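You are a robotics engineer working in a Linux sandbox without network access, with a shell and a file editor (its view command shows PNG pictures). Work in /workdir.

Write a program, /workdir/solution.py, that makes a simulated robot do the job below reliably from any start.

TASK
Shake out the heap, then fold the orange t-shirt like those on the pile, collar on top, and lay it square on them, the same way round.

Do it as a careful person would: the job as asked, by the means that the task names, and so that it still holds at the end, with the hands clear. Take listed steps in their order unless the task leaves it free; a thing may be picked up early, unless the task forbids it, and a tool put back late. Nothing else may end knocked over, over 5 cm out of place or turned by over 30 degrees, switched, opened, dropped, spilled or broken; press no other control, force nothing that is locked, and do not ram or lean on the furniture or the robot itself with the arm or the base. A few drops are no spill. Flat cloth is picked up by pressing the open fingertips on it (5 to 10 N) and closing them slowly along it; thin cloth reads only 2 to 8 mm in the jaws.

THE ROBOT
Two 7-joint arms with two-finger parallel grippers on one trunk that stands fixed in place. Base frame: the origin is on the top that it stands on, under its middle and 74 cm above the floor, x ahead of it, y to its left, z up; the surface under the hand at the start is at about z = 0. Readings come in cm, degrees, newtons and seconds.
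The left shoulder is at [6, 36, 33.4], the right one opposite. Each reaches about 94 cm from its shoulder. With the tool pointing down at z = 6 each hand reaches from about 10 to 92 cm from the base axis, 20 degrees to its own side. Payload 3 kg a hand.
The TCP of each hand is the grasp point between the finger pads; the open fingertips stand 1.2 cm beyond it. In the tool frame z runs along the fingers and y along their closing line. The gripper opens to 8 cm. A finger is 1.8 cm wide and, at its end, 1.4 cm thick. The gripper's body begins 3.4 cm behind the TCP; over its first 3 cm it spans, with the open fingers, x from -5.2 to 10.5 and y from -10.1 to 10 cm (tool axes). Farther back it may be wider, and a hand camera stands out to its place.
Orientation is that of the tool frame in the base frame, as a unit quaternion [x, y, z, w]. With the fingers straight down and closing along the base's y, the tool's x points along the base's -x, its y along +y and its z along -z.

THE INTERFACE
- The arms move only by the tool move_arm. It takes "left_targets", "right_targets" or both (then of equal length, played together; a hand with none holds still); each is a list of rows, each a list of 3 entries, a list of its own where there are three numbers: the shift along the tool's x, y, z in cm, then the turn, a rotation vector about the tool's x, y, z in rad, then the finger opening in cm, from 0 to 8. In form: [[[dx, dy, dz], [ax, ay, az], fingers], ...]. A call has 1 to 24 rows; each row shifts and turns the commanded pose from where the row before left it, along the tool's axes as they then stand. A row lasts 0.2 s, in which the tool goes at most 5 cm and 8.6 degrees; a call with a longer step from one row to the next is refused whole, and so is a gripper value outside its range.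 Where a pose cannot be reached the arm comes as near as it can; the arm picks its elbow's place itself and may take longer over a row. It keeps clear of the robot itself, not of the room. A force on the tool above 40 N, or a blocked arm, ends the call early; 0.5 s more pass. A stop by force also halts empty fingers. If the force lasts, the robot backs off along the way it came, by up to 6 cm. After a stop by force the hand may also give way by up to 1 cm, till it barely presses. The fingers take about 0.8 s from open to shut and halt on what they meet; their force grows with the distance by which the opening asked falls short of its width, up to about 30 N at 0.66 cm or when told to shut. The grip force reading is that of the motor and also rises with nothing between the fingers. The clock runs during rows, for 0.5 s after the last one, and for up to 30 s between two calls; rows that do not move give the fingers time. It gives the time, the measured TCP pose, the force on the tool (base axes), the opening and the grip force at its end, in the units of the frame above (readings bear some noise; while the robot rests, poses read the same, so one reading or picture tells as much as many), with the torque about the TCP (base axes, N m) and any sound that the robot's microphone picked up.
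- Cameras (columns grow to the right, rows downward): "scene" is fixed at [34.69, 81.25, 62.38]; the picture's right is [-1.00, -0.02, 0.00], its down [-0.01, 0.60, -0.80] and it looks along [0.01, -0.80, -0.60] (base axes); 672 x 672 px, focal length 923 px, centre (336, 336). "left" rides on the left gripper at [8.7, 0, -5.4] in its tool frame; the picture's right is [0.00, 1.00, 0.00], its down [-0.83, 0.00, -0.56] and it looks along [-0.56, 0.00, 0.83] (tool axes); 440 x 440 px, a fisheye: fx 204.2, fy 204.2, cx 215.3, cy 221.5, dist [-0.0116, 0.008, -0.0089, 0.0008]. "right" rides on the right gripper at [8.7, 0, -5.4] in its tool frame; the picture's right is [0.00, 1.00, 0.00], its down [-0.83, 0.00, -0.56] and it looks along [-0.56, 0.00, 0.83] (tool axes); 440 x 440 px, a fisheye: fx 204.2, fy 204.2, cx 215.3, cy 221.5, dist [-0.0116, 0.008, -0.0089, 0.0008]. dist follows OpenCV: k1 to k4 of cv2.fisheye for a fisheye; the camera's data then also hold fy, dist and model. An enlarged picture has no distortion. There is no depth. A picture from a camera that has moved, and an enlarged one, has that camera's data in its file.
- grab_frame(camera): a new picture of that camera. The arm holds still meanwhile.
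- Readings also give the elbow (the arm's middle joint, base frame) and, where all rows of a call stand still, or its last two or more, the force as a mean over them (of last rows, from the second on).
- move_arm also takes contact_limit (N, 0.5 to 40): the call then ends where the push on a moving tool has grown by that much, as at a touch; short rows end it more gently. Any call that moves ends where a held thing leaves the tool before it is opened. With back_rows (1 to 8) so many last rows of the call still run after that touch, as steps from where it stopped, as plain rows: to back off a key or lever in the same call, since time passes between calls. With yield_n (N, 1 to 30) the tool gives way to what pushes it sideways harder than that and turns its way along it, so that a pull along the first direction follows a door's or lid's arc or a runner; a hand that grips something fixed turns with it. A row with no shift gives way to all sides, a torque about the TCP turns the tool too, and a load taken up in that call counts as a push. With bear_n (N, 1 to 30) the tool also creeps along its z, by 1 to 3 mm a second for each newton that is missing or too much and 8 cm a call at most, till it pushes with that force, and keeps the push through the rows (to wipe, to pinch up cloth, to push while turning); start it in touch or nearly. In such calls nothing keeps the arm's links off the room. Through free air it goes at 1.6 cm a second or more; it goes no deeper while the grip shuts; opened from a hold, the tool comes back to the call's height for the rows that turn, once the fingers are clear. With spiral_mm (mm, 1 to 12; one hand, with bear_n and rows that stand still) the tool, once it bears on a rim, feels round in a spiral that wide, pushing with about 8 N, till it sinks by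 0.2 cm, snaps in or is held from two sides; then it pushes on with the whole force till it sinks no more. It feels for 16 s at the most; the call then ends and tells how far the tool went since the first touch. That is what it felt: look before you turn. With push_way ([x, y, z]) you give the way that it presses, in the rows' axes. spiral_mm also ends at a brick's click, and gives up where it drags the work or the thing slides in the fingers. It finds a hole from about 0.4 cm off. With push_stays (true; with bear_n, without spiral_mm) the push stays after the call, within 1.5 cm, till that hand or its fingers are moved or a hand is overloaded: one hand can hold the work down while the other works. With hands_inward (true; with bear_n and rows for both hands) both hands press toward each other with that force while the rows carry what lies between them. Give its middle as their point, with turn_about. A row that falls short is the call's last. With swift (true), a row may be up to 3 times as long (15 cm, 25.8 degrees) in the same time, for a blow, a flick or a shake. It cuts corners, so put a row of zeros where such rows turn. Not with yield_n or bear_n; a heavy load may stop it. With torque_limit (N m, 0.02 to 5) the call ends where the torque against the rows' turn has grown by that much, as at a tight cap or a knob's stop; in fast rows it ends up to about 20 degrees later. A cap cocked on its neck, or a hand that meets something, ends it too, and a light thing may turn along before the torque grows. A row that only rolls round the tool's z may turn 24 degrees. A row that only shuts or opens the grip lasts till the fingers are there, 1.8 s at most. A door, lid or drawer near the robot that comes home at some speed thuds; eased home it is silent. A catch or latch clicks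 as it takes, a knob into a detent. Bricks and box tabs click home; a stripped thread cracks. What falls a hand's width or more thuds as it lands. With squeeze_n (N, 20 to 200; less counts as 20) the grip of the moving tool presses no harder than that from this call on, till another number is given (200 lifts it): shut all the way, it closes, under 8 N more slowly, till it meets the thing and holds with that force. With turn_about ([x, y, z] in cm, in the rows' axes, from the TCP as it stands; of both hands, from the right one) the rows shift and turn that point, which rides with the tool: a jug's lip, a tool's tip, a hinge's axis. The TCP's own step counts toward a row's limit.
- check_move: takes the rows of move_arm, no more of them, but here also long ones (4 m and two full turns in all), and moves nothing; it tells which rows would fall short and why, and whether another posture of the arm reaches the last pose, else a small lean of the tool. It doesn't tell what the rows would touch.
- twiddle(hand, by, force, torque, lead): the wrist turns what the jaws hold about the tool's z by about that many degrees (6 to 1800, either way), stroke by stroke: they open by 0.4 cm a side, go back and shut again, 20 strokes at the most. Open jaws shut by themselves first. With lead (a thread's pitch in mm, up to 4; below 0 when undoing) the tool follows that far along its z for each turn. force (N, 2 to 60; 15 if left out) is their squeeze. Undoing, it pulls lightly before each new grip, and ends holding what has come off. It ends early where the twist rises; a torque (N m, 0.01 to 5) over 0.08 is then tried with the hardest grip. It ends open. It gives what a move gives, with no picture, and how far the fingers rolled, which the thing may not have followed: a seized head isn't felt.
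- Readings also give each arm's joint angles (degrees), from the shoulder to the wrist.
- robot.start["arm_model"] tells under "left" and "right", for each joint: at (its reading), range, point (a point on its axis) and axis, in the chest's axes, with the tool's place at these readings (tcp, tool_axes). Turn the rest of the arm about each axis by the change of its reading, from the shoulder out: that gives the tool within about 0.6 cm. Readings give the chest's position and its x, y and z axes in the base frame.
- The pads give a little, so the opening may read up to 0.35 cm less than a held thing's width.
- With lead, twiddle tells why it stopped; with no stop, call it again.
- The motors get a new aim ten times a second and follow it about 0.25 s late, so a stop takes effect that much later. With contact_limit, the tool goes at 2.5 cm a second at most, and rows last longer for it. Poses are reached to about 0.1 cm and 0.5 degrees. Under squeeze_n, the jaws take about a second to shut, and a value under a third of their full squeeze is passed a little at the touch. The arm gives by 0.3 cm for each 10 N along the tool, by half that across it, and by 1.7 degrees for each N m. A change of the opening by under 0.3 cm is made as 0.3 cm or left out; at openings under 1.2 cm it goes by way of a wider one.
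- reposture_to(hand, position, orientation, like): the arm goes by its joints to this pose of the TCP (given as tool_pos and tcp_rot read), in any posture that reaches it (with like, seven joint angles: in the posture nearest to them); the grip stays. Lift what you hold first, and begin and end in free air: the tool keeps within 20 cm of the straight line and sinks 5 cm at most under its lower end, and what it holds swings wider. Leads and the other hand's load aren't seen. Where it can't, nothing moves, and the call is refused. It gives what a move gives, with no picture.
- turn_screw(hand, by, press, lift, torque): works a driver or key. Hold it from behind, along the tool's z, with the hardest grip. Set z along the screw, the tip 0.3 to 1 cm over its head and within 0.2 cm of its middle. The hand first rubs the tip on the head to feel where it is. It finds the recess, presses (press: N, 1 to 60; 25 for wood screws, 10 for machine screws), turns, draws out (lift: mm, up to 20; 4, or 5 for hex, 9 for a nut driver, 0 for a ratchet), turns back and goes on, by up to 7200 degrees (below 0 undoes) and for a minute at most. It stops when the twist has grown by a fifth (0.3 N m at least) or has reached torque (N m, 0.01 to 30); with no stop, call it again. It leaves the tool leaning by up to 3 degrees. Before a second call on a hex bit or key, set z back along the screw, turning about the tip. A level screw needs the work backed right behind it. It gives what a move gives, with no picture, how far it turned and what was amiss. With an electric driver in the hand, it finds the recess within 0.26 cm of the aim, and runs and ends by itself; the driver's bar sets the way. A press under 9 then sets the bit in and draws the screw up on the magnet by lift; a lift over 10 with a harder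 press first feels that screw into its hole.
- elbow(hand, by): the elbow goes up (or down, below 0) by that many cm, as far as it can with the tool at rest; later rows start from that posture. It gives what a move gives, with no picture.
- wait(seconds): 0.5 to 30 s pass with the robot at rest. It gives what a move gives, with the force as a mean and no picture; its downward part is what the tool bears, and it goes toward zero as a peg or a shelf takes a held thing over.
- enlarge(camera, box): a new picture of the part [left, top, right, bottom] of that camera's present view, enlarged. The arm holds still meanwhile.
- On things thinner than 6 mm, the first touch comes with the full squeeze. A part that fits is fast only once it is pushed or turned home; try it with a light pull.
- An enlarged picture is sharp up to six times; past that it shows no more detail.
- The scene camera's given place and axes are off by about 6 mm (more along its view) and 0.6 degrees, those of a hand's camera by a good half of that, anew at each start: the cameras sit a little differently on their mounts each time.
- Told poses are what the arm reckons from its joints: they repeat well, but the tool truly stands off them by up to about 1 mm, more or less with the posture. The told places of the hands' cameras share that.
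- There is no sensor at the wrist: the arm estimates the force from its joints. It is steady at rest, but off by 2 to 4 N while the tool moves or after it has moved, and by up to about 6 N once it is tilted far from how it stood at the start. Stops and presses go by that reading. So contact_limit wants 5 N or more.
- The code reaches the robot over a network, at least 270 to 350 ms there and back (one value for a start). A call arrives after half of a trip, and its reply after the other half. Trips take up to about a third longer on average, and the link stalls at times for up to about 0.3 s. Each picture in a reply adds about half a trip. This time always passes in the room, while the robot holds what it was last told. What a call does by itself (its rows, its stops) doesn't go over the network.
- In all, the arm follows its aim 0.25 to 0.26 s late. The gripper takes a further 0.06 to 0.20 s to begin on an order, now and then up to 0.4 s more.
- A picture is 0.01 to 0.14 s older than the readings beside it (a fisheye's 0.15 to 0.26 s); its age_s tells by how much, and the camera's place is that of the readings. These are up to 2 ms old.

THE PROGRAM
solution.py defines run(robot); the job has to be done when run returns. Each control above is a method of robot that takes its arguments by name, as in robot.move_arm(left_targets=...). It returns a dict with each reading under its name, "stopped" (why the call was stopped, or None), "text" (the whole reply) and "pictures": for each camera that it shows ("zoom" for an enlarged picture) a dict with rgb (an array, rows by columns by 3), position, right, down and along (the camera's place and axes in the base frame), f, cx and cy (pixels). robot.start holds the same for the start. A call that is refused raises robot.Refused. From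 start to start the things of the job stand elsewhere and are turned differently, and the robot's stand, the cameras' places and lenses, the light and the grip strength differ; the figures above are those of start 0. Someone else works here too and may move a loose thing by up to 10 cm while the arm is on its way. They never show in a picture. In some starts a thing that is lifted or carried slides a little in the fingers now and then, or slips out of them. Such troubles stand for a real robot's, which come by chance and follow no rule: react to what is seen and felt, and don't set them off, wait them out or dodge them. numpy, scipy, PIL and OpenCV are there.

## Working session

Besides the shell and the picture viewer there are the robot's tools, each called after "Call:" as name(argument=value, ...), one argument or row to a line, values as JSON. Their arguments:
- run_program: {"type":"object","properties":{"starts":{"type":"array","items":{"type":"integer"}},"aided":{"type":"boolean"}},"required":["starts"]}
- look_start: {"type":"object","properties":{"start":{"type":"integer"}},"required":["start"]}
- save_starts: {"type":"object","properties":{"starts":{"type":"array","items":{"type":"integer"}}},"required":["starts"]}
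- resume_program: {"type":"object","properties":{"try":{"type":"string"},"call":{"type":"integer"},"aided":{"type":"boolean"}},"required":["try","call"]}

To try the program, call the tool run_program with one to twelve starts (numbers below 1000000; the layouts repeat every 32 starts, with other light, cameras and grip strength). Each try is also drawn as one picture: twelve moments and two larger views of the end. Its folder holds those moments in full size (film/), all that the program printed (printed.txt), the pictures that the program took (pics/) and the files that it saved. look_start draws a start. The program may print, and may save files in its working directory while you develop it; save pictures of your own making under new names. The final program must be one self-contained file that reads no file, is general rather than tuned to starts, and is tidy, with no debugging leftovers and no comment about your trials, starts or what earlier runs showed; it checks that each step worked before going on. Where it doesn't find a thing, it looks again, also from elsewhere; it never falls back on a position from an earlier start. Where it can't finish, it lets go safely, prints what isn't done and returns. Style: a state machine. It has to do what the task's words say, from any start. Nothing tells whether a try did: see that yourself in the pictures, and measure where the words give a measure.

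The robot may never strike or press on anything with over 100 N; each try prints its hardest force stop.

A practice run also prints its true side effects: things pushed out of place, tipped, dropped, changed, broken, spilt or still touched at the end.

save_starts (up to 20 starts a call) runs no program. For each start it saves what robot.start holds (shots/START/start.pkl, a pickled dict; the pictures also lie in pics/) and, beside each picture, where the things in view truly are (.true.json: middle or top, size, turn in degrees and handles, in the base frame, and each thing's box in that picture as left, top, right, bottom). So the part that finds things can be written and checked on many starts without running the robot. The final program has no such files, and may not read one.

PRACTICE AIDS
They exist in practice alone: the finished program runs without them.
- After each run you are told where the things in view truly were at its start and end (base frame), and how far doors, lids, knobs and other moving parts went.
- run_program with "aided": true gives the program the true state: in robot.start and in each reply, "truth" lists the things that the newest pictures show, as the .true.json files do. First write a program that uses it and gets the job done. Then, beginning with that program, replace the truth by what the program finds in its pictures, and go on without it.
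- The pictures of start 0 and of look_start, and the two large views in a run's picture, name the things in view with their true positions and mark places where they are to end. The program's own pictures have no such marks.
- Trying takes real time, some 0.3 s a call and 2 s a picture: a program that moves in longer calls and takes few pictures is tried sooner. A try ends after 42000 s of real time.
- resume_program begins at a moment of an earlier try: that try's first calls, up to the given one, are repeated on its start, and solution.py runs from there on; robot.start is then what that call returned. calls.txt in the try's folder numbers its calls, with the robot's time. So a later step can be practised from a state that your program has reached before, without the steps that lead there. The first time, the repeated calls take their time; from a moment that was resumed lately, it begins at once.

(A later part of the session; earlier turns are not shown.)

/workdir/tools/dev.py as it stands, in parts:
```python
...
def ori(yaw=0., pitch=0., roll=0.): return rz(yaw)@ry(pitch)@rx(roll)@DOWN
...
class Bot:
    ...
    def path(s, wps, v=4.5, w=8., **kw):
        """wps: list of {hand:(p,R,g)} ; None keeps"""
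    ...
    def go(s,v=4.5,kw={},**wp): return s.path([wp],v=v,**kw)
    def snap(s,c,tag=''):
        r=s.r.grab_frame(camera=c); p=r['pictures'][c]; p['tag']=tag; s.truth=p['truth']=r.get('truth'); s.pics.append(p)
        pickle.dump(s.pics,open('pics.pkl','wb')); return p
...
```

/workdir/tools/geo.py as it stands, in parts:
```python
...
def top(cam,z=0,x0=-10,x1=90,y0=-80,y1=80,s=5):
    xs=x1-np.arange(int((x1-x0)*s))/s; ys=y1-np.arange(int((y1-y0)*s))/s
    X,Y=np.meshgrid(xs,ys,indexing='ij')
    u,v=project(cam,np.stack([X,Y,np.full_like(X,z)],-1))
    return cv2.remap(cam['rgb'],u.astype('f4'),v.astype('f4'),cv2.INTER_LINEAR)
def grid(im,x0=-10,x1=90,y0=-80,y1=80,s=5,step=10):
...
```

Call:
run_program(
  starts=[0,6,16,29],
  aided=true,
)

```text
start 0: the program ran to its end; ended at 50 s after 15 calls; force stops 0; side effects: none; picture: runs/007_start0/film.png
truly, at the start (base frame, cm): orange t-shirt middle [42.1, 31.9, 3.2], its own corners (two of the hem, then the upper outer ends) [[34.2, 28.2, 0.2], [40.9, 31.9, 0.1], [49.0, 23.3, 0.1], [34.6, 37.5, 0.1]], the middle of its top edge [51.4, 31.3, 0.2], 21% lying open
truly, at the end (base frame, cm): orange t-shirt middle [45.1, 5.4, 0.9], its own corners (two of the hem, then the upper outer ends) [[24.6, 20.7, 0.9], [25.1, -10.7, 0.2], [55.3, -16.7, 0.9], [56.0, 27.6, 0.6]], the middle of its top edge [58.1, 6.7, 0.2], 77% lying open; folded teal t-shirt middle [34.3, -35.7, 3.1], turned -80.0 degrees; folded white t-shirt middle [34.2, -34.7, 1.0], turned -83.0 degrees; yellow peg middle [30.5, -60.5, 0.8], turned -10.0 degrees; flowerpot middle [43.0, -64.5, 4.5], turned 180.0 degrees
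pinched t=8.2 real=77 l: [28.  44.9 45. ] F[ 0.8 -0.9 -0.8] gap 7.99 r: [48.1 24.6  1.6] F[-1.5 -0.5  6.7] gap 0.32 
dragged t=15.4 real=212 l: [28.  44.9 44.9] F[1.5 0.2 0.3] gap 7.99 r: [ 38. -18.  10.] F[-0.9 -0.2  0.5] gap 0.32 
look t=18.6 real=263 l: [39.3 16.1 39.3] F[-0.3  0.  -0.5] gap 7.99 r: [ 38. -18.  10.] F[-1.  -0.3  0.7] gap 0.32 
[[41.4, 18.9, 0.2], [44.1, 11.3, 0.4], [38.0, -19.2, 9.3], [36.0, 23.9, 0.1]]
pinched t=31.0 real=528 l: [35.9 22.4  1.6] F[2.9 0.2 6.6] gap 0.61 r: [ 38. -18.  10.] F[-1.   0.   0.6] gap 0.32 
up t=34.8 real=623 l: [38.1 25.9 49.7] F[ 1.1 -0.4 -0.8] gap 0.58 r: [ 38.  -14.9  50. ] F[ 0.7 -0.8  0.7] gap 0.32 
[[38.1, 20.5, 17.9], [39.1, -9.4, 18.0], [38.0, -16.1, 49.4], [38.3, 27.7, 48.3]]
shaken t=37.9 real=682 l: [38. 26. 50.] F[ 2.  -1.7 -0.3] gap 0.58 r: [ 38. -15.  50.] F[-0.9  1.1  0.1] gap 0.32 
[[37.9, 20.7, 18.0], [38.5, -9.5, 17.9], [38.0, -16.2, 49.4], [38.1, 27.8, 48.6]]
laid t=45.5 real=997 l: [51.1 26.  14.9] F[ 1.1 -1.1  0.5] gap 3.96 r: [ 51.2 -15.   15.1] F[ 0.  -0.6 -0.1] gap 4.03 
look t=49.6 real=1011 l: [38.   8.2 41. ] F[-0.2  0.3  0.2] gap 3.96 r: [ 29.9 -34.9  35.1] F[-0.3  1.   0.9] gap 4.03 
{'name': 'orange t-shirt', 'centre': [45.1, 5.4, 0.9], 'corners': [[25.1, -10.7, 0.2], [56.3, -17.4, 0.6], [56.7, 28.8, 1.2], [24.6, 20.7, 0.9]], 'top_z': 4.9, 'own_corners': [[24.6, 20.7, 0.9], [25.1, -10.7, 0.2], [55.3, -16.7, 0.9], [56.0, 27.6, 0.6]], 'lies_open': 0.77, 'neck': [58.1, 6.7, 0.2]}

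start 6: the program ran to its end; ended at 41 s after 15 calls; force stops 0; side effects: none; picture: runs/007_start6/film.png
truly, at the start (base frame, cm): orange t-shirt middle [55.6, 32.2, 3.2], its own corners (two of the hem, then the upper outer ends) [[46.8, 32.3, 0.2], [54.5, 32.7, 0.1], [58.1, 21.5, 0.1], [51.3, 40.5, 0.1]], the middle of its top edge [63.7, 27.7, 0.2], 21% lying open
truly, at the end (base frame, cm): orange t-shirt middle [52.8, 0.8, 1.8], its own corners (two of the hem, then the upper outer ends) [[40.9, -3.7, 0.3], [47.9, -5.8, 2.2], [57.1, -16.2, 1.3], [56.6, 27.3, 0.1]], the middle of its top edge [44.9, 4.1, 0.2], 33% lying open; folded teal t-shirt middle [35.5, -45.3, 3.1], turned -78.0 degrees; folded white t-shirt middle [35.4, -44.4, 1.0], turned -80.0 degrees; yellow peg middle [40.5, -60.5, 0.8], turned -10.0 degrees
pinched t=7.3 real=69 l: [28.  45.  44.9] F[-0.2  0.  -0.1] gap 8.0 r: [57.9 23.1  1.7] F[ 1.1 -2.1  6.8] gap 0.47 
dragged t=14.7 real=217 l: [28.  45.  44.9] F[-0.1  0.   0.6] gap 8.0 r: [ 37.9 -18.    9.8] F[ 0.5 -1.4  1.2] gap 0.47 
look t=17.2 real=266 l: [39.2 16.  39.1] F[-0.5 -0.4 -1. ] gap 8.0 r: [ 37.9 -18.    9.8] F[ 0.2 -0.5  0.8] gap 0.47 
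[[36.9, -5.8, 0.8], [36.2, -9.6, 0.7], [37.8, -19.8, 8.7], [38.3, 21.6, 0.2]]
pinched t=25.1 real=431 l: [38.2 20.   1.7] F[-0.3  0.1  6.2] gap 0.23 r: [ 37.9 -18.    9.9] F[ 0.1 -0.8  0.6] gap 0.47 
up t=28.1 real=527 l: [38.  25.9 49.9] F[ 0.4  0.2 -2. ] gap 0.23 r: [ 38. -15.  50.] F[ 0.8  0.1 -0.3] gap 0.47 
[[34.1, -5.2, 34.5], [35.5, -6.7, 40.6], [37.9, -16.9, 48.8], [38.2, 27.6, 47.6]]
shaken t=30.9 real=599 l: [38.  26.1 50. ] F[ 0.7 -1.1 -0.5] gap 0.23 r: [ 38.  -15.   50.1] F[-0.8  0.8  0.4] gap 0.47 
[[33.3, -5.3, 34.3], [35.8, -6.5, 40.5], [37.9, -16.9, 48.9], [38.2, 27.7, 47.7]]
laid t=37.3 real=817 l: [54.  26.  14.9] F[ 0.5  0.7 -0.1] gap 4.03 r: [ 54.1 -15.   14.9] F[ 1.  -0.4  0.2] gap 3.98 
look t=40.5 real=826 l: [40.9  8.  41.2] F[ 0.8 -1.  -1.6] gap 4.03 r: [ 30.  -34.8  35.1] F[ 0.8 -0.1  1.3] gap 3.98 
{'name': 'orange t-shirt', 'centre': [52.8, 0.8, 1.8], 'corners': [[52.1, -14.8, 0.9], [58.1, -16.5, 1.5], [57.2, 27.6, 1.2], [52.2, 23.1, 1.2]], 'top_z': 4.9, 'own_corners': [[40.9, -3.7, 0.3], [47.9, -5.8, 2.2], [57.1, -16.2, 1.3], [56.6, 27.3, 0.1]], 'lies_open': 0.33, 'neck': [44.9, 4.1, 0.2]}

start 16: the program ran to its end; ended at 45 s after 15 calls; force stops 0; side effects: none; picture: runs/007_start16/film.png
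truly, at the start (base frame, cm): orange t-shirt middle [40.4, 46.8, 3.2], its own corners (two of the hem, then the upper outer ends) [[31.6, 46.8, 0.2], [39.2, 47.3, 0.1], [43.0, 36.2, 0.1], [36.0, 55.1, 0.1]], the middle of its top edge [48.5, 42.4, 0.2], 21% lying open; folded teal t-shirt middle [49.1, -26.2, 3.1], turned -105.0 degrees; folded white t-shirt middle [48.9, -25.8, 1.0], turned -108.0 degrees
truly, at the end (base frame, cm): orange t-shirt middle [40.4, 46.8, 2.9], its own corners (two of the hem, then the upper outer ends) [[31.5, 46.8, 0.2], [39.2, 47.3, 0.1], [43.1, 36.1, 0.1], [35.9, 54.9, 0.1]], the middle of its top edge [48.6, 42.4, 0.2], 21% lying open; yellow peg middle [35.5, -45.5, 0.8], turned -10.0 degrees; folded teal t-shirt middle [49.1, -26.2, 3.1], turned -105.0 degrees; flowerpot middle [48.0, -49.5, 4.5], turned 180.0 degrees; pink peg middle [36.0, -52.5, 0.8], turned 10.0 degrees; folded white t-shirt middle [48.9, -25.8, 1.0], turned -108.0 degrees
pinched t=6.1 real=13 l: [28.  45.1 44.9] F[ 1.1 -0.4  2.6] gap 8.0 r: [43.3 35.5 13.8] F[0.2 1.1 0.5] gap 0.0 
dragged t=12.3 real=27 l: [28.  45.1 44.9] F[2.1 1.  1.4] gap 8.0 r: [ 38. -18.  10.] F[-0.1  1.7 -0.8] gap 0.0 
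look t=14.9 real=32 l: [39.2 15.9 39.2] F[ 1.  -0.7  1.2] gap 8.0 r: [ 38.  -18.   10.1] F[ 0.3  1.4 -1.1] gap 0.0 
[[31.6, 46.8, 0.2], [39.2, 47.3, 0.1], [43.0, 36.2, 0.1], [36.0, 55.1, 0.1]]
pinched t=27.4 real=243 l: [35.9 53.7  1.8] F[ 1.2 -1.3  7. ] gap 0.0 r: [ 38.  -17.9  10.1] F[ 0.1  2.  -1.1] gap 0.0 
up t=30.9 real=295 l: [37.8 25.9 49.9] F[ 2.6 -0.4  2. ] gap 0.0 r: [ 38. -15.  50.] F[-0.5  1.5 -0.5] gap 0.0 
[[31.5, 46.8, 0.2], [39.2, 47.3, 0.1], [43.1, 36.1, 0.1], [35.9, 54.9, 0.1]]
shaken t=33.8 real=302 l: [38.1 26.1 50. ] F[ 2.5 -1.5  1.6] gap 0.0 r: [ 38. -15.  50.] F[ 0.6  1.  -1.8] gap 0.0 
[[31.5, 46.8, 0.2], [39.2, 47.3, 0.1], [43.1, 36.1, 0.1], [35.9, 54.9, 0.1]]
laid t=40.2 real=318 l: [18.  25.9 35.4] F[2.4 0.3 0.1] gap 4.0 r: [ 18.4 -15.   35.1] F[ 0.1  0.6 -1.8] gap 4.0 
look t=43.6 real=327 l: [36.4  8.  41. ] F[ 2.5 -0.4  0.4] gap 4.0 r: [ 29.9 -35.   34.9] F[-0.4  2.1 -0.3] gap 4.0 
{'name': 'orange t-shirt', 'centre': [40.4, 46.8, 2.9], 'corners': [[43.1, 34.6, 1.3], [50.9, 42.8, 0.7], [34.5, 57.3, 0.6], [29.7, 48.3, 1.3]], 'top_z': 9.3, 'own_corners': [[31.5, 46.8, 0.2], [39.2, 47.3, 0.1], [43.1, 36.1, 0.1], [35.9, 54.9, 0.1]], 'lies_open': 0.21, 'neck': [48.6, 42.4, 0.2]}

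start 29: the program ran to its end; ended at 38 s after 15 calls; force stops 0; side effects: child tee is still touched; picture: runs/007_start29/film.png
truly, at the start (base frame, cm): orange t-shirt middle [28.1, 33.0, 3.2], its own corners (two of the hem, then the upper outer ends) [[19.4, 32.9, 0.2], [27.0, 33.5, 0.1], [30.9, 22.4, 0.1], [23.7, 41.3, 0.1]], the middle of its top edge [36.3, 28.7, 0.2], 21% lying open
truly, at the end (base frame, cm): orange t-shirt middle [5.7, 3.3, 2.6], its own corners (two of the hem, then the upper outer ends) [[3.2, 17.2, 0.2], [3.8, -6.3, 0.1], [4.0, -17.8, 0.4], [6.4, 25.1, 0.2]], the middle of its top edge [1.9, 2.5, 7.8], 25% lying open; folded teal t-shirt middle [33.2, -42.5, 3.1], turned -99.0 degrees; folded white t-shirt middle [33.0, -42.7, 1.0], turned -102.0 degrees; flowerpot middle [28.0, -64.5, 4.5], turned -180.0 degrees; yellow peg middle [15.5, -60.5, 0.8], turned -10.0 degrees
pinched t=7.0 real=66 l: [28. 45. 45.] F[ 1.6 -0.9 -0.5] gap 8.0 r: [30.5 23.9  1.6] F[-0.1  0.4  6.4] gap 0.32 
dragged t=14.6 real=206 l: [28. 45. 45.] F[ 0.  -1.2  0.1] gap 8.0 r: [ 29.  -18.   10.1] F[ 0.  -0.2  0.1] gap 0.32 
look t=17.0 real=240 l: [30.2 16.  39.2] F[ 1.   0.  -1.3] gap 8.0 r: [ 29. -18.  10.] F[-0.4 -1.1  0.2] gap 0.32 
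[[32.5, 12.7, 0.2], [34.3, 6.3, 0.2], [29.0, -19.0, 9.4], [29.7, 25.5, 0.9]]
pinched t=24.8 real=361 l: [29.7 24.   1.4] F[ 1.4 -0.2  5.9] gap 0.29 r: [ 29. -18.  10.] F[ 0.6 -0.5  0.6] gap 0.32 
up t=28.0 real=420 l: [29.4 26.  49.9] F[ 0.9 -0.8 -1.6] gap 0.29 r: [ 29.2 -14.9  50. ] F[-0.9 -0.1 -0.5] gap 0.32 
[[30.3, 18.9, 15.2], [30.8, -11.3, 16.6], [29.2, -16.0, 49.4], [29.3, 27.7, 48.9]]
shaken t=30.8 real=486 l: [29.1 26.  50.1] F[ 0.1 -1.6 -0.1] gap 0.29 r: [ 29.1 -15.   50. ] F[ 0.7 -0.9 -0.1] gap 0.32 
[[28.7, 19.0, 15.2], [30.2, -11.8, 16.5], [29.1, -16.0, 49.4], [29.0, 27.6, 49.0]]
laid t=34.2 real=569 l: [ 4.5 25.9 42.4] F[ 0.  -1.   0.6] gap 0.29 r: [  4.3 -14.8  42.3] F[-0.5 -0.5  0.4] gap 0.32 stopped in row 7 (left hand): the arm was blocked (upper arm on something outside); the commanded pose is now the measured one
    | the left upper arm leant on something, up to 204 N
    | hardest press of base, trunk or arm so far: 119 N
    | stops so far: 1
    | stopped in row 7 (left hand): the arm was blocked (upper arm on something outside); the commanded pose is now the measured one
look t=37.6 real=626 l: [24.  8. 41.] F[-0.3 -0.3  0.3] gap 3.97 r: [ 29.9 -35.2  35.1] F[-0.5  0.   0.2] gap 4.03 
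    | the left upper arm leant on something, up to 41 N
    | hardest press of base, trunk or arm so far: 119 N
    | stops so far: 1
{'name': 'orange t-shirt', 'centre': [5.7, 3.3, 2.6], 'corners': [[2.8, -18.8, 0.5], [6.6, -18.7, 0.7], [7.9, 25.5, 0.6], [6.4, 25.1, 0.2]], 'top_z': 10.8, 'own_corners': [[3.2, 17.2, 0.2], [3.8, -6.3, 0.1], [4.0, -17.8, 0.4], [6.4, 25.1, 0.2]], 'lies_open': 0.25, 'neck': [1.9, 2.5, 7.8]}
```

```bash
cd /workdir; ls -lt --time-style=full-iso runs/*/log.txt runs/*/solution.py | head -8; python3 tools/show.py 007,008,009,010
```

```text
-rw-r--r-- 1 agent agent  9922 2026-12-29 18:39:27.800387936 +0000 runs/007_start0/log.txt
-rw-r--r-- 1 agent agent  9881 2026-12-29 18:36:22.601718842 +0000 runs/007_start6/log.txt
-rw-r--r-- 1 agent agent 10451 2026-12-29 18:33:01.075887169 +0000 runs/007_start29/log.txt
-rw-r--r-- 1 agent agent 10240 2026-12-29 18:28:02.733784749 +0000 runs/007_start16/log.txt
-rw-r--r-- 1 agent agent  1588 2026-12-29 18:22:35.555487323 +0000 runs/007_start0/solution.py
-rw-r--r-- 1 agent agent  1588 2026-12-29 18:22:35.297734868 +0000 runs/007_start16/solution.py
-rw-r--r-- 1 agent agent  1588 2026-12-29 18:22:35.294189896 +0000 runs/007_start6/solution.py
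-rw-r--r-- 1 agent agent  1588 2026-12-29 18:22:33.880832335 +0000 runs/007_start29/solution.py
['/workdir/runs/007_start0/pics.pkl', '/workdir/runs/007_start16/pics.pkl', '/workdir/runs/007_start29/pics.pkl', '/workdir/runs/007_start6/pics.pkl']
```

View /workdir/viz/a.png

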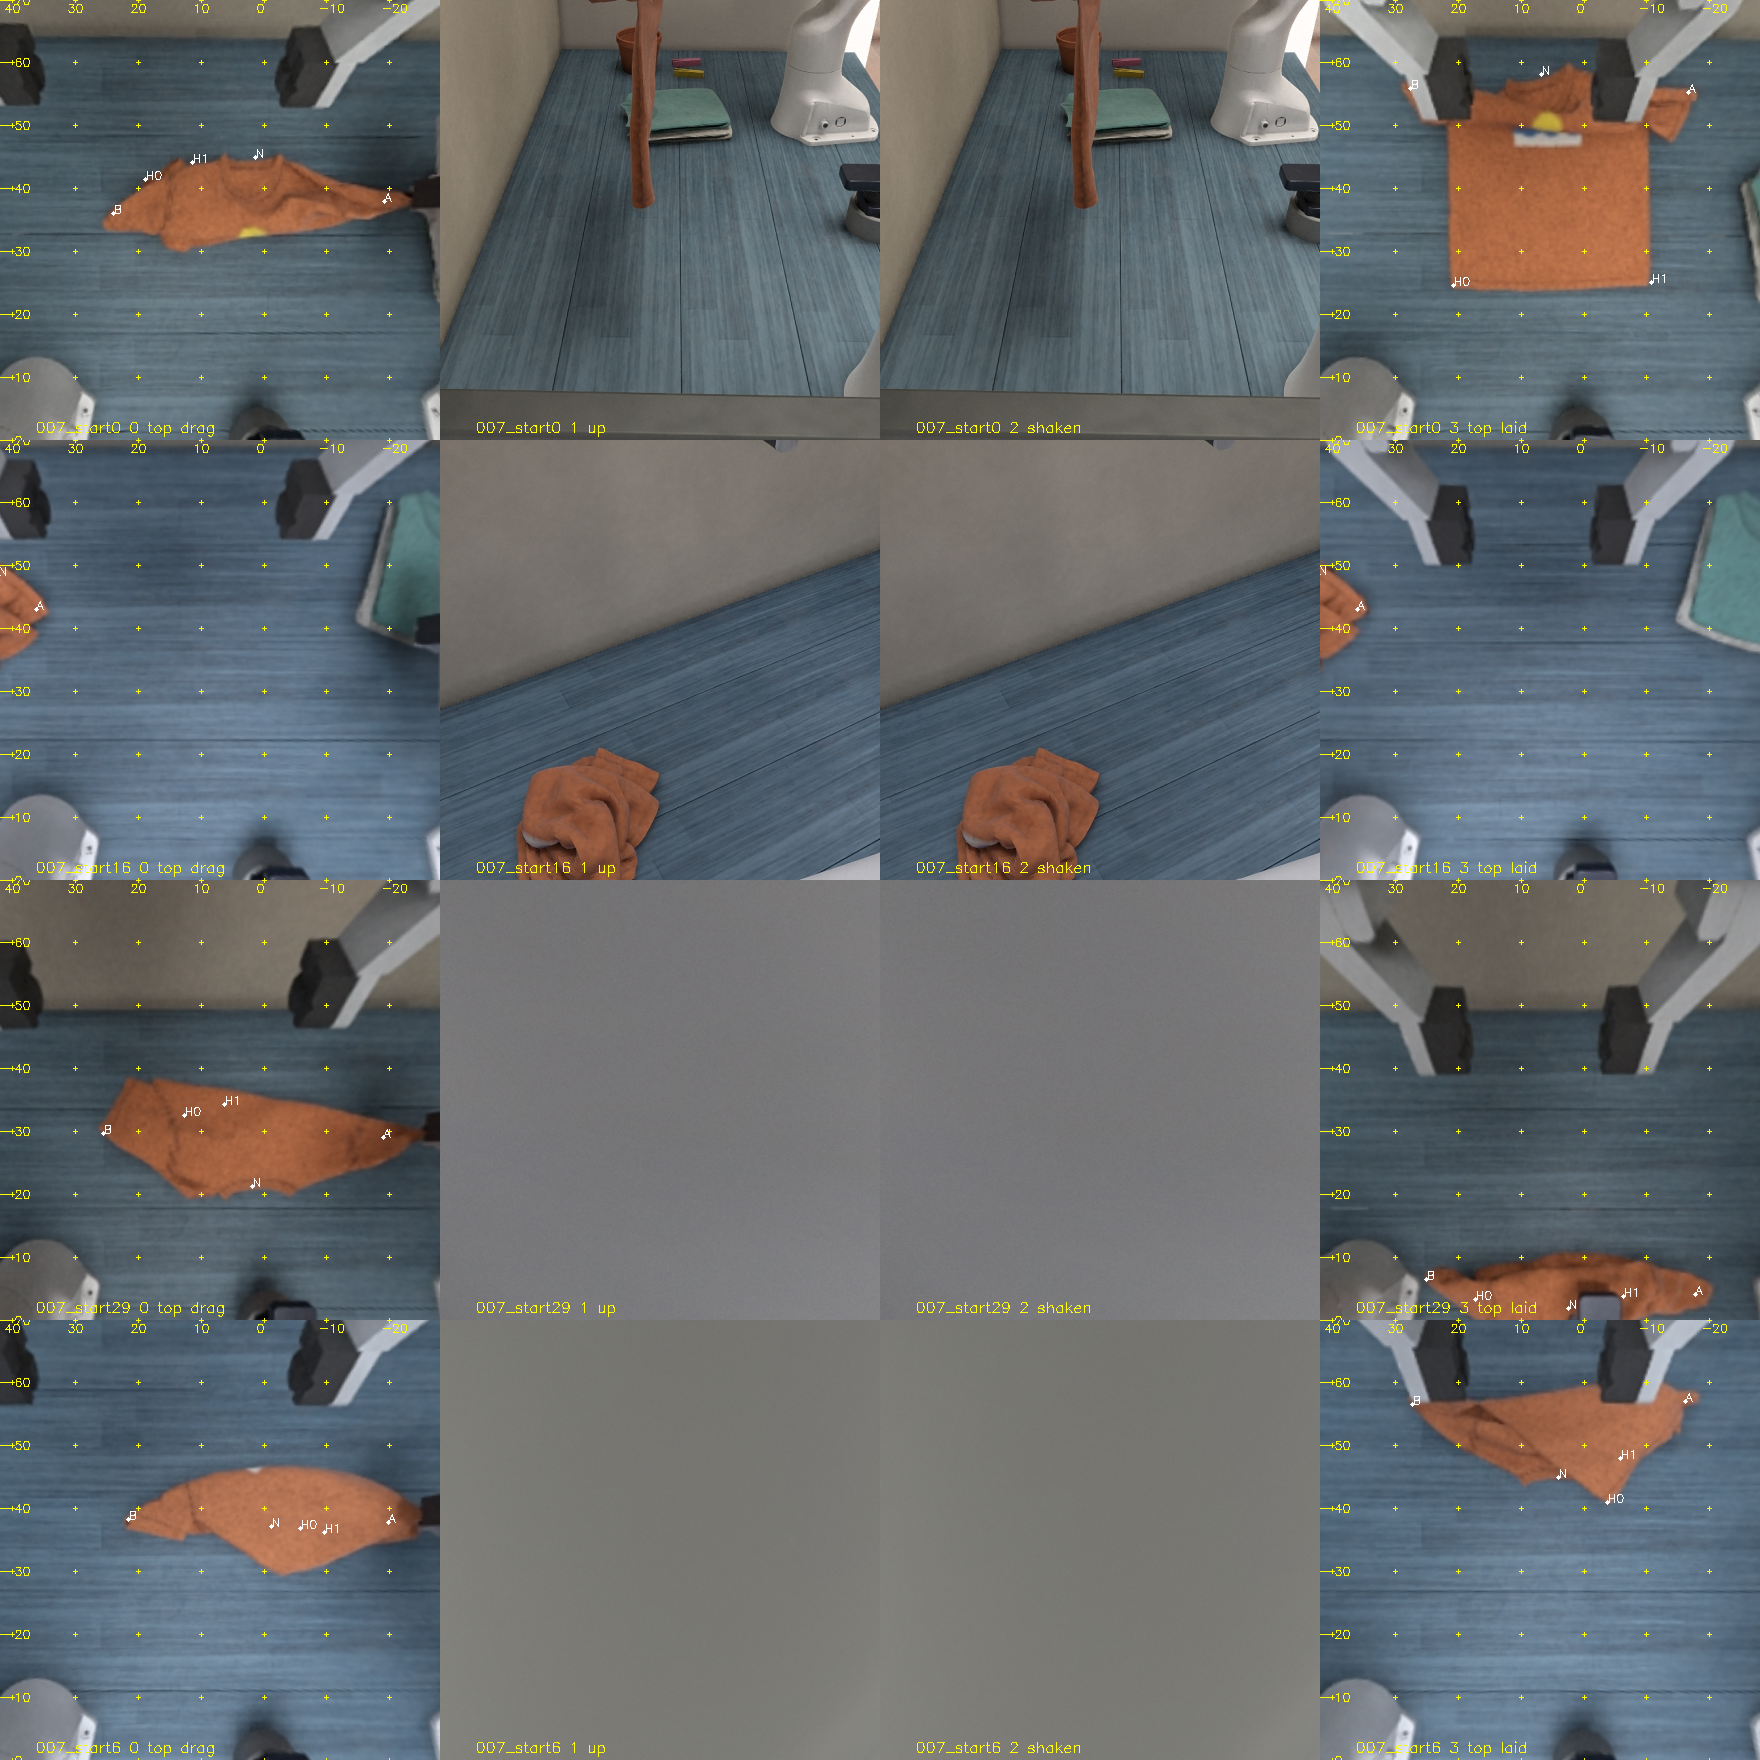

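```bash
cd /workdir
python3 - <<'E'
import numpy as np
np.set_printoptions(precision=0,suppress=True,linewidth=220)
for s in (0,16,29):
    print(s)
    for l in open(f'runs/007_start{s}/log.txt'):
        d=eval(l)
        print(d['time_s'],*[f"{np.array(d[h+'_tool_pos'])} q{np.array(d[h+'_joint angles'])} e{np.array(d[h+'_elbow'])}" for h in ('left','right')],[ (k,v) for k,v in d.items() if not k.startswith(('left_','right_','chest','time','left joints','right joints')) and v])
E
```

```text
0
4.7 [28. 45. 45.] q[  9. -64. -18. 148. -16.  95.  -1.] e[-18.  42.  54.] [48. 25.  2.] q[ 22.  73.  51.  71. -58.  61. -50.] e[ 33. -18.  38.] []
8.2 [28. 45. 45.] q[  9. -64. -18. 148. -16.  95.  -1.] e[-18.  42.  54.] [48. 25.  2.] q[ 23.  74.  50.  71. -58.  60. -50.] e[ 33. -18.  37.] []
14.0 [28. 45. 45.] q[  9. -64. -18. 148. -16.  95.  -1.] e[-18.  42.  54.] [ 38. -11.  16.] q[-65.  29.  97. 152. -46.  42. -19.] e[ 20. -46.  62.] []
15.4 [28. 45. 45.] q[  9. -64. -18. 148. -16.  95.  -1.] e[-18.  42.  54.] [ 38. -18.  10.] q[-64.  25.  81. 158. -56.  31. -21.] e[ 20. -46.  61.] []
18.6 [39. 16. 39.] q[ 22. -14.   3. 123.  12.  96.  23.] e[ 6. 36. 66.] [ 38. -18.  10.] q[-63.  25.  81. 158. -56.  31. -21.] e[ 20. -46.  61.] []
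22.9 [36. 22.  3.] q[ 27.  14.   0. 165.  10.   1. -73.] e[20. 29. 62.] [ 38. -18.  10.] q[-64.  25.  81. 158. -56.  31. -21.] e[ 20. -46.  61.] []
31.0 [36. 22.  2.] q[ 25.  18.   2. 165.  10.  -2. -73.] e[22. 28. 61.] [ 38. -18.  10.] q[-63.  25.  81. 158. -56.  31. -21.] e[ 20. -46.  61.] []
34.8 [38. 26. 50.] q[ 29. -40.  -8. 131.  -5.  89. -67.] e[-6. 44. 63.] [ 38. -15.  50.] q[-86.  46. 141. 123. -27.  95. -29.] e[ 12. -54.  60.] []
37.9 [38. 26. 50.] q[ 29. -40.  -8. 130.  -5.  90. -67.] e[-6. 44. 63.] [ 38. -15.  50.] q[-79.  50. 138. 122. -32.  99. -24.] e[ 16. -55.  58.] []
45.5 [51. 26. 15.] q[-93. -15. 109. 144.  26.  34. -96.] e[14. 26. 63.] [ 51. -15.  15.] q[-55.  48.  80. 133. -62.  57. -24.] e[ 27. -51.  53.] []
49.6 [38.  8. 41.] q[-54. -37.  69. 112.  38. 114.   6.] e[ 2. 18. 60.] [ 30. -35.  35.] q[-131.   76.  146.  161.  -32.   92.   39.] e[-10. -61.  48.] []
16
3.5 [28. 45. 45.] q[-19. -60.  -2. 148.  -2.  92. -20.] e[-16.  29.  56.] [43. 36. 15.] q[ 57.  75.  19.  26. -19.  80. -32.] e[21. -7. 34.] [('right hand out of reach, approached as far as the arm can', 'row 13 (row 13: the arm is stretched; short by 2.3 cm and 6.0 degrees)')]
6.1 [28. 45. 45.] q[-19. -60.  -2. 148.  -2.  92. -20.] e[-16.  29.  56.] [43. 36. 14.] q[ 57.  76.  19.  26. -19.  80. -32.] e[21. -7. 34.] []
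12.3 [28. 45. 45.] q[-19. -60.  -2. 148.  -2.  92. -20.] e[-16.  29.  56.] [ 38. -18.  10.] q[ 21.   1.   8. 162.  -0.  17. -60.] e[ 14. -32.  65.] []
14.9 [39. 16. 39.] q[-11. -17.  32. 123.  17.  98.  16.] e[ 4. 31. 66.] [ 38. -18.  10.] q[ 21.   1.   8. 162.  -1.  17. -60.] e[ 14. -32.  65.] []
19.3 [36. 54.  3.] q[ -23.   16.   -3.  162.   19.    3. -135.] e[21. 43. 62.] [ 38. -18.  10.] q[ 21.   1.   8. 162.  -1.  17. -60.] e[ 14. -32.  65.] []
27.4 [36. 54.  2.] q[ -25.   18.   -1.  161.   19.    1. -135.] e[22. 44. 61.] [ 38. -18.  10.] q[ 21.   1.   8. 162.  -1.  17. -60.] e[ 14. -32.  65.] []
30.9 [38. 26. 50.] q[ 10. -40.   5. 131.   4.  89. -76.] e[-8. 38. 63.] [ 38. -15.  50.] q[ 24. -32.   7. 125.   4.  86. -60.] e[ -3. -39.  65.] []
33.8 [38. 26. 50.] q[ 10. -40.   5. 130.   3.  89. -76.] e[-8. 38. 63.] [ 38. -15.  50.] q[ 25. -32.   6. 125.   3.  87. -60.] e[ -3. -39.  65.] []
38.7 [19. 26. 31.] q[ 71. -92. -26. 174. -26.  98. -21.] e[-1. 67. 40.] [ 20. -15.  31.] q[ 34. -62.  22. 167.  20.  74. -52.] e[-16. -47.  55.] [('left hand out of reach, approached as far as the arm can', "row 9 (row 9: the arm would meet the robot's body; short by 0.5 cm and 0.0 degrees)")]
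40.2 [18. 26. 35.] q[ 75. -90. -20. 168. -20. 101. -19.] e[ 0. 67. 41.] [ 18. -15.  35.] q[ 34. -65.  20. 163.  18.  81. -50.] e[-17. -48.  54.] []
43.6 [36.  8. 41.] q[ 69. -13. -31. 118.  12.  96.  38.] e[10. 38. 66.] [ 30. -35.  35.] q[-12. -63.  11. 164.  10.  79.  -8.] e[-18. -30.  55.] []
29
4.1 [28. 45. 45.] q[-24. -60.   1. 148.   1.  92. -23.] e[-15.  27.  56.] [31. 24.  2.] q[ 52.  46.  16. 102. -20.  35. -25.] e[ 21. -12.  50.] []
7.0 [28. 45. 45.] q[-24. -60.   1. 148.   1.  92. -23.] e[-15.  27.  56.] [30. 24.  2.] q[ 52.  46.  16. 102. -21.  34. -24.] e[ 22. -12.  49.] []
12.8 [28. 45. 45.] q[-24. -60.   1. 148.   1.  92. -23.] e[-15.  27.  56.] [ 29. -11.  16.] q[ 35. -17.  14. 166.   8.  30. -48.] e[  4. -35.  66.] []
14.6 [28. 45. 45.] q[-24. -60.   1. 148.   1.  92. -23.] e[-15.  27.  56.] [ 29. -18.  10.] q[  0. -12.  48. 174.  31.  17. -72.] e[  5. -30.  66.] []
17.0 [30. 16. 39.] q[-16. -37.  37. 135.  27. 104.  10.] e[-6. 27. 63.] [ 29. -18.  10.] q[  1. -12.  48. 174.  31.  17. -72.] e[  5. -30.  66.] []
21.3 [30. 24.  3.] q[ -57.  -43.  115.  166.   99.   39. -126.] e[-1. 12. 54.] [ 29. -18.  10.] q[  1. -12.  48. 174.  31.  17. -72.] e[  5. -30.  66.] []
24.8 [30. 24.  1.] q[ -60.  -45.  119.  164.  103.   39. -128.] e[-0. 11. 53.] [ 29. -18.  10.] q[  1. -12.  48. 174.  31.  17. -72.] e[  5. -30.  66.] []
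28.0 [29. 26. 50.] q[ -38.  -68.   28.  136.   27.  108. -108.] e[-13.  17.  52.] [ 29. -15.  50.] q[  5. -49.  23. 132.  17.  95. -68.] e[-13. -34.  60.] []
30.8 [29. 26. 50.] q[ -37.  -69.   28.  136.   27.  108. -107.] e[-13.  17.  52.] [ 29. -15.  50.] q[  5. -49.  23. 132.  17.  95. -68.] e[-13. -34.  60.] []
34.2 [ 5. 26. 42.] q[ 35. -99.  15. 156.  18. 121. -47.] e[-22.  53.  37.] [  4. -15.  42.] q[ 25. -87.  31. 150.  33. 113. -49.] e[-24. -46.  42.] [('stopped', 'stopped in row 7 (left hand): the arm was blocked (upper arm on something outside); the commanded pose is now the measured one'), ('hardest press of base, trunk or arm so far', '119 N'), ('stops so far', 1), ('stopped in row 7 (left hand)', 'the arm was blocked (upper arm on something outside); the commanded pose is now the measured one')]
37.6 [24.  8. 41.] q[-18. -45.  46. 131.  39. 113.  16.] e[-10.  25.  60.] [ 30. -35.  35.] q[-22. -66.  19. 163.  18.  82. -16.] e[-17. -24.  53.] [('hardest press of base, trunk or arm so far', '119 N'), ('stops so far', 1)]
```

```bash
cd /workdir
cat > solution.py <<'E'
import sys; sys.path.insert(0,'/workdir/tools')
from dev import *
def run(robot):
    b=Bot(robot)
    b.go(left=([35,24,43],ori(0,15)),right=([35,-26,43],ori(0,15)))
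    b.snap('left','l'); b.snap('right','r')
    r=robot.enlarge(camera='right',box=[70,30,310,270]); b.pics.append(r['pictures']['zoom'])
    b.pics[0]['start']={k:v for k,v in robot.start.items() if k!='pictures'}
    pickle.dump(b.pics,open('pics.pkl','wb'))
E
```

```text
(no output)
```

Call:
run_program(
  starts=[1,2,3,4,5,7,8,9,10,11,12,13],
  aided=true,
)

```text
start 1: the program ran to its end; ended at 4 s after 4 calls; force stops 0; side effects: none; picture: runs/008_start1/film.png
truly, at the start (base frame, cm): orange t-shirt middle [42.3, 29.1, 3.2], its own corners (two of the hem, then the upper outer ends) [[33.7, 27.2, 0.2], [41.1, 29.4, 0.1], [47.2, 19.3, 0.1], [36.2, 36.2, 0.1]], the middle of its top edge [51.2, 26.5, 0.2], 21% lying open
truly, at the end (base frame, cm): orange t-shirt middle [42.3, 29.1, 3.2], its own corners (two of the hem, then the upper outer ends) [[33.7, 27.2, 0.2], [41.1, 29.4, 0.1], [47.2, 19.3, 0.1], [36.2, 36.2, 0.1]], the middle of its top edge [51.2, 26.5, 0.2], 21% lying open; folded teal t-shirt middle [31.7, -38.0, 3.1], turned -92.0 degrees; folded white t-shirt middle [31.5, -37.9, 1.0], turned -95.0 degrees

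start 2: the program ran to its end; ended at 5 s after 4 calls; force stops 0; side effects: none; picture: runs/008_start2/film.png
truly, at the start (base frame, cm): orange t-shirt middle [39.0, 34.7, 3.2], its own corners (two of the hem, then the upper outer ends) [[30.4, 36.1, 0.2], [38.0, 35.4, 0.1], [39.9, 23.8, 0.1], [36.1, 43.6, 0.1]], the middle of its top edge [46.4, 29.1, 0.2], 21% lying open
truly, at the end (base frame, cm): orange t-shirt middle [39.0, 34.7, 3.2], its own corners (two of the hem, then the upper outer ends) [[30.4, 36.1, 0.2], [38.0, 35.4, 0.1], [39.9, 23.8, 0.1], [36.1, 43.6, 0.1]], the middle of its top edge [46.4, 29.1, 0.2], 21% lying open; folded teal t-shirt middle [39.4, -37.8, 3.1], turned -66.0 degrees; folded white t-shirt middle [39.1, -37.6, 1.0], turned -69.0 degrees

start 3: the program ran to its end; ended at 5 s after 4 calls; force stops 0; side effects: none; picture: runs/008_start3/film.png
truly, at the start (base frame, cm): orange t-shirt middle [50.8, 26.2, 3.2], its own corners (two of the hem, then the upper outer ends) [[42.8, 22.7, 0.2], [49.6, 26.2, 0.1], [57.5, 17.4, 0.1], [43.6, 32.1, 0.1]], the middle of its top edge [60.1, 25.3, 0.2], 21% lying open
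truly, at the end (base frame, cm): orange t-shirt middle [50.8, 26.2, 3.2], its own corners (two of the hem, then the upper outer ends) [[42.8, 22.7, 0.2], [49.6, 26.2, 0.1], [57.5, 17.4, 0.1], [43.6, 32.1, 0.1]], the middle of its top edge [60.1, 25.3, 0.2], 21% lying open; folded teal t-shirt middle [52.4, -36.4, 3.1], turned -103.0 degrees

start 4: the program ran to its end; ended at 4 s after 4 calls; force stops 0; side effects: none; picture: runs/008_start4/film.png
truly, at the start (base frame, cm): orange t-shirt middle [48.4, 32.6, 3.2], its own corners (two of the hem, then the upper outer ends) [[39.8, 30.9, 0.2], [47.2, 32.9, 0.1], [53.1, 22.6, 0.1], [42.5, 39.8, 0.1]], the middle of its top edge [57.3, 29.8, 0.2], 20% lying open
truly, at the end (base frame, cm): orange t-shirt middle [48.4, 32.6, 3.2], its own corners (two of the hem, then the upper outer ends) [[39.8, 30.9, 0.2], [47.2, 32.9, 0.1], [53.1, 22.6, 0.1], [42.5, 39.8, 0.1]], the middle of its top edge [57.3, 29.8, 0.2], 20% lying open; folded teal t-shirt middle [42.1, -37.2, 3.1], turned -100.0 degrees; folded white t-shirt middle [41.9, -37.3, 1.0], turned -103.0 degrees

start 5: the program ran to its end; ended at 5 s after 4 calls; force stops 0; side effects: none; picture: runs/008_start5/film.png
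truly, at the start (base frame, cm): orange t-shirt middle [33.2, 31.4, 3.2], its own corners (two of the hem, then the upper outer ends) [[25.0, 28.4, 0.2], [32.0, 31.5, 0.1], [39.3, 22.3, 0.1], [26.3, 37.7, 0.1]], the middle of its top edge [42.4, 30.0, 0.2], 20% lying open
truly, at the end (base frame, cm): orange t-shirt middle [33.2, 31.4, 3.2], its own corners (two of the hem, then the upper outer ends) [[25.0, 28.4, 0.2], [32.0, 31.5, 0.1], [39.3, 22.3, 0.1], [26.3, 37.7, 0.1]], the middle of its top edge [42.4, 30.0, 0.2], 20% lying open; folded teal t-shirt middle [37.4, -44.1, 3.1], turned -99.0 degrees

start 7: the program ran to its end; ended at 5 s after 4 calls; force stops 0; side effects: none; picture: runs/008_start7/film.png
truly, at the start (base frame, cm): orange t-shirt middle [44.9, 46.2, 3.2], its own corners (two of the hem, then the upper outer ends) [[36.1, 45.4, 0.2], [43.7, 46.6, 0.1], [48.4, 35.8, 0.1], [39.8, 54.0, 0.1]], the middle of its top edge [53.4, 42.5, 0.2], 21% lying open
truly, at the end (base frame, cm): orange t-shirt middle [44.9, 46.2, 3.2], its own corners (two of the hem, then the upper outer ends) [[36.1, 45.4, 0.2], [43.7, 46.6, 0.1], [48.4, 35.8, 0.1], [39.8, 54.0, 0.1]], the middle of its top edge [53.4, 42.5, 0.2], 21% lying open; folded teal t-shirt middle [42.3, -34.1, 3.1], turned -104.0 degrees; folded white t-shirt middle [42.2, -33.9, 1.0], turned -106.0 degrees

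start 8: the program ran to its end; ended at 4 s after 4 calls; force stops 0; side effects: none; picture: runs/008_start8/film.png
truly, at the start (base frame, cm): orange t-shirt middle [42.3, 37.8, 3.2], its own corners (two of the hem, then the upper outer ends) [[33.8, 35.8, 0.2], [41.1, 38.0, 0.1], [47.3, 28.0, 0.1], [36.1, 44.9, 0.1]], the middle of its top edge [51.2, 35.3, 0.2], 21% lying open
truly, at the end (base frame, cm): orange t-shirt middle [42.3, 37.8, 3.2], its own corners (two of the hem, then the upper outer ends) [[33.8, 35.8, 0.2], [41.1, 38.0, 0.1], [47.3, 28.0, 0.1], [36.1, 44.9, 0.1]], the middle of its top edge [51.2, 35.3, 0.2], 21% lying open; folded teal t-shirt middle [30.9, -36.0, 3.1], turned -71.0 degrees; folded white t-shirt middle [30.7, -35.4, 1.0], turned -74.0 degrees

start 9: the program ran to its end; ended at 5 s after 4 calls; force stops 0; side effects: none; picture: runs/008_start9/film.png
truly, at the start (base frame, cm): orange t-shirt middle [30.5, 31.9, 3.2], its own corners (two of the hem, then the upper outer ends) [[22.9, 27.6, 0.2], [29.3, 31.8, 0.1], [38.0, 23.9, 0.1], [22.6, 37.0, 0.1]], the middle of its top edge [39.8, 32.0, 0.2], 21% lying open
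truly, at the end (base frame, cm): orange t-shirt middle [30.5, 31.9, 3.2], its own corners (two of the hem, then the upper outer ends) [[22.9, 27.6, 0.2], [29.3, 31.8, 0.1], [38.0, 23.9, 0.1], [22.6, 37.0, 0.1]], the middle of its top edge [39.8, 32.0, 0.2], 21% lying open; folded teal t-shirt middle [30.9, -42.1, 3.1], turned -70.0 degrees

start 10: the program ran to its end; ended at 5 s after 4 calls; force stops 0; side effects: none; picture: runs/008_start10/film.png
truly, at the start (base frame, cm): orange t-shirt middle [31.2, 38.5, 3.2], its own corners (two of the hem, then the upper outer ends) [[22.8, 35.8, 0.2], [29.9, 38.6, 0.1], [37.0, 29.2, 0.1], [24.5, 45.0, 0.1]], the middle of its top edge [40.3, 36.8, 0.2], 20% lying open
truly, at the end (base frame, cm): orange t-shirt middle [31.2, 38.5, 3.2], its own corners (two of the hem, then the upper outer ends) [[22.8, 35.8, 0.2], [29.9, 38.6, 0.1], [37.0, 29.2, 0.1], [24.5, 45.0, 0.1]], the middle of its top edge [40.3, 36.8, 0.2], 20% lying open; folded teal t-shirt middle [33.1, -36.6, 3.1], turned -71.0 degrees; folded white t-shirt middle [32.9, -36.0, 1.0], turned -74.0 degrees

start 11: the program ran to its end; ended at 4 s after 4 calls; force stops 0; side effects: none; picture: runs/008_start11/film.png
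truly, at the start (base frame, cm): orange t-shirt middle [30.1, 30.4, 3.2], its own corners (two of the hem, then the upper outer ends) [[21.6, 32.3, 0.2], [29.1, 31.1, 0.1], [30.3, 19.4, 0.1], [27.7, 39.4, 0.1]], the middle of its top edge [37.1, 24.3, 0.2], 21% lying open
truly, at the end (base frame, cm): orange t-shirt middle [30.1, 30.4, 3.2], its own corners (two of the hem, then the upper outer ends) [[21.6, 32.3, 0.2], [29.1, 31.1, 0.1], [30.3, 19.4, 0.1], [27.7, 39.4, 0.1]], the middle of its top edge [37.1, 24.3, 0.2], 21% lying open; folded teal t-shirt middle [28.6, -42.2, 3.1], turned -117.0 degrees

start 12: the program ran to its end; ended at 5 s after 4 calls; force stops 0; side effects: none; picture: runs/008_start12/film.png
truly, at the start (base frame, cm): orange t-shirt middle [48.2, 23.1, 3.2], its own corners (two of the hem, then the upper outer ends) [[39.7, 25.1, 0.2], [47.2, 23.8, 0.1], [48.4, 12.1, 0.1], [45.9, 32.1, 0.1]], the middle of its top edge [55.2, 16.9, 0.2], 21% lying open
truly, at the end (base frame, cm): orange t-shirt middle [48.2, 23.1, 3.2], its own corners (two of the hem, then the upper outer ends) [[39.7, 25.1, 0.2], [47.2, 23.8, 0.1], [48.4, 12.1, 0.1], [45.9, 32.1, 0.1]], the middle of its top edge [55.2, 16.9, 0.2], 21% lying open

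start 13: the program ran to its end; ended at 5 s after 4 calls; force stops 0; side effects: none; picture: runs/008_start13/film.png
truly, at the start (base frame, cm): orange t-shirt middle [36.2, 32.4, 3.2], its own corners (two of the hem, then the upper outer ends) [[29.0, 27.4, 0.2], [35.0, 32.1, 0.1], [44.4, 25.1, 0.1], [27.9, 36.7, 0.1]], the middle of its top edge [45.4, 33.3, 0.2], 21% lying open
truly, at the end (base frame, cm): orange t-shirt middle [36.2, 32.4, 3.2], its own corners (two of the hem, then the upper outer ends) [[29.0, 27.4, 0.2], [35.0, 32.1, 0.1], [44.4, 25.1, 0.1], [27.9, 36.7, 0.1]], the middle of its top edge [45.4, 33.3, 0.2], 21% lying open; folded teal t-shirt middle [38.0, -35.0, 3.1], turned -82.0 degrees; folded white t-shirt middle [38.0, -34.1, 1.0], turned -84.0 degrees
```

```bash
cd /workdir; cat > tools/lay.py <<'E'
import sys;sys.path.insert(0,'tools')
from geo import *
import pickle,glob
ims=[]
for f in sorted(glob.glob('runs/008_*/pics.pkl'),key=lambda s:int(s.split('start')[1].split('/')[0])):
    P=pickle.load(open(f,'rb'))
    k=dict(x0=-5,x1=80,y0=-70,y1=70,s=3.6)
    a=top(P[0],**k);b=top(P[1],**k);im=a.copy();im[:,im.shape[1]//2:]=b[:,im.shape[1]//2:]
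    im=grid(im,**k,step=20);cv2.putText(im,f.split('/')[1],(200,290),0,0.6,(255,255,255),2);ims.append(im)
cv2.imwrite('viz/a.png',np.vstack([np.hstack(ims[i:i+3]) for i in range(0,12,3)])[...,::-1])
E
python3 tools/lay.py
```

```text
(no output)
```

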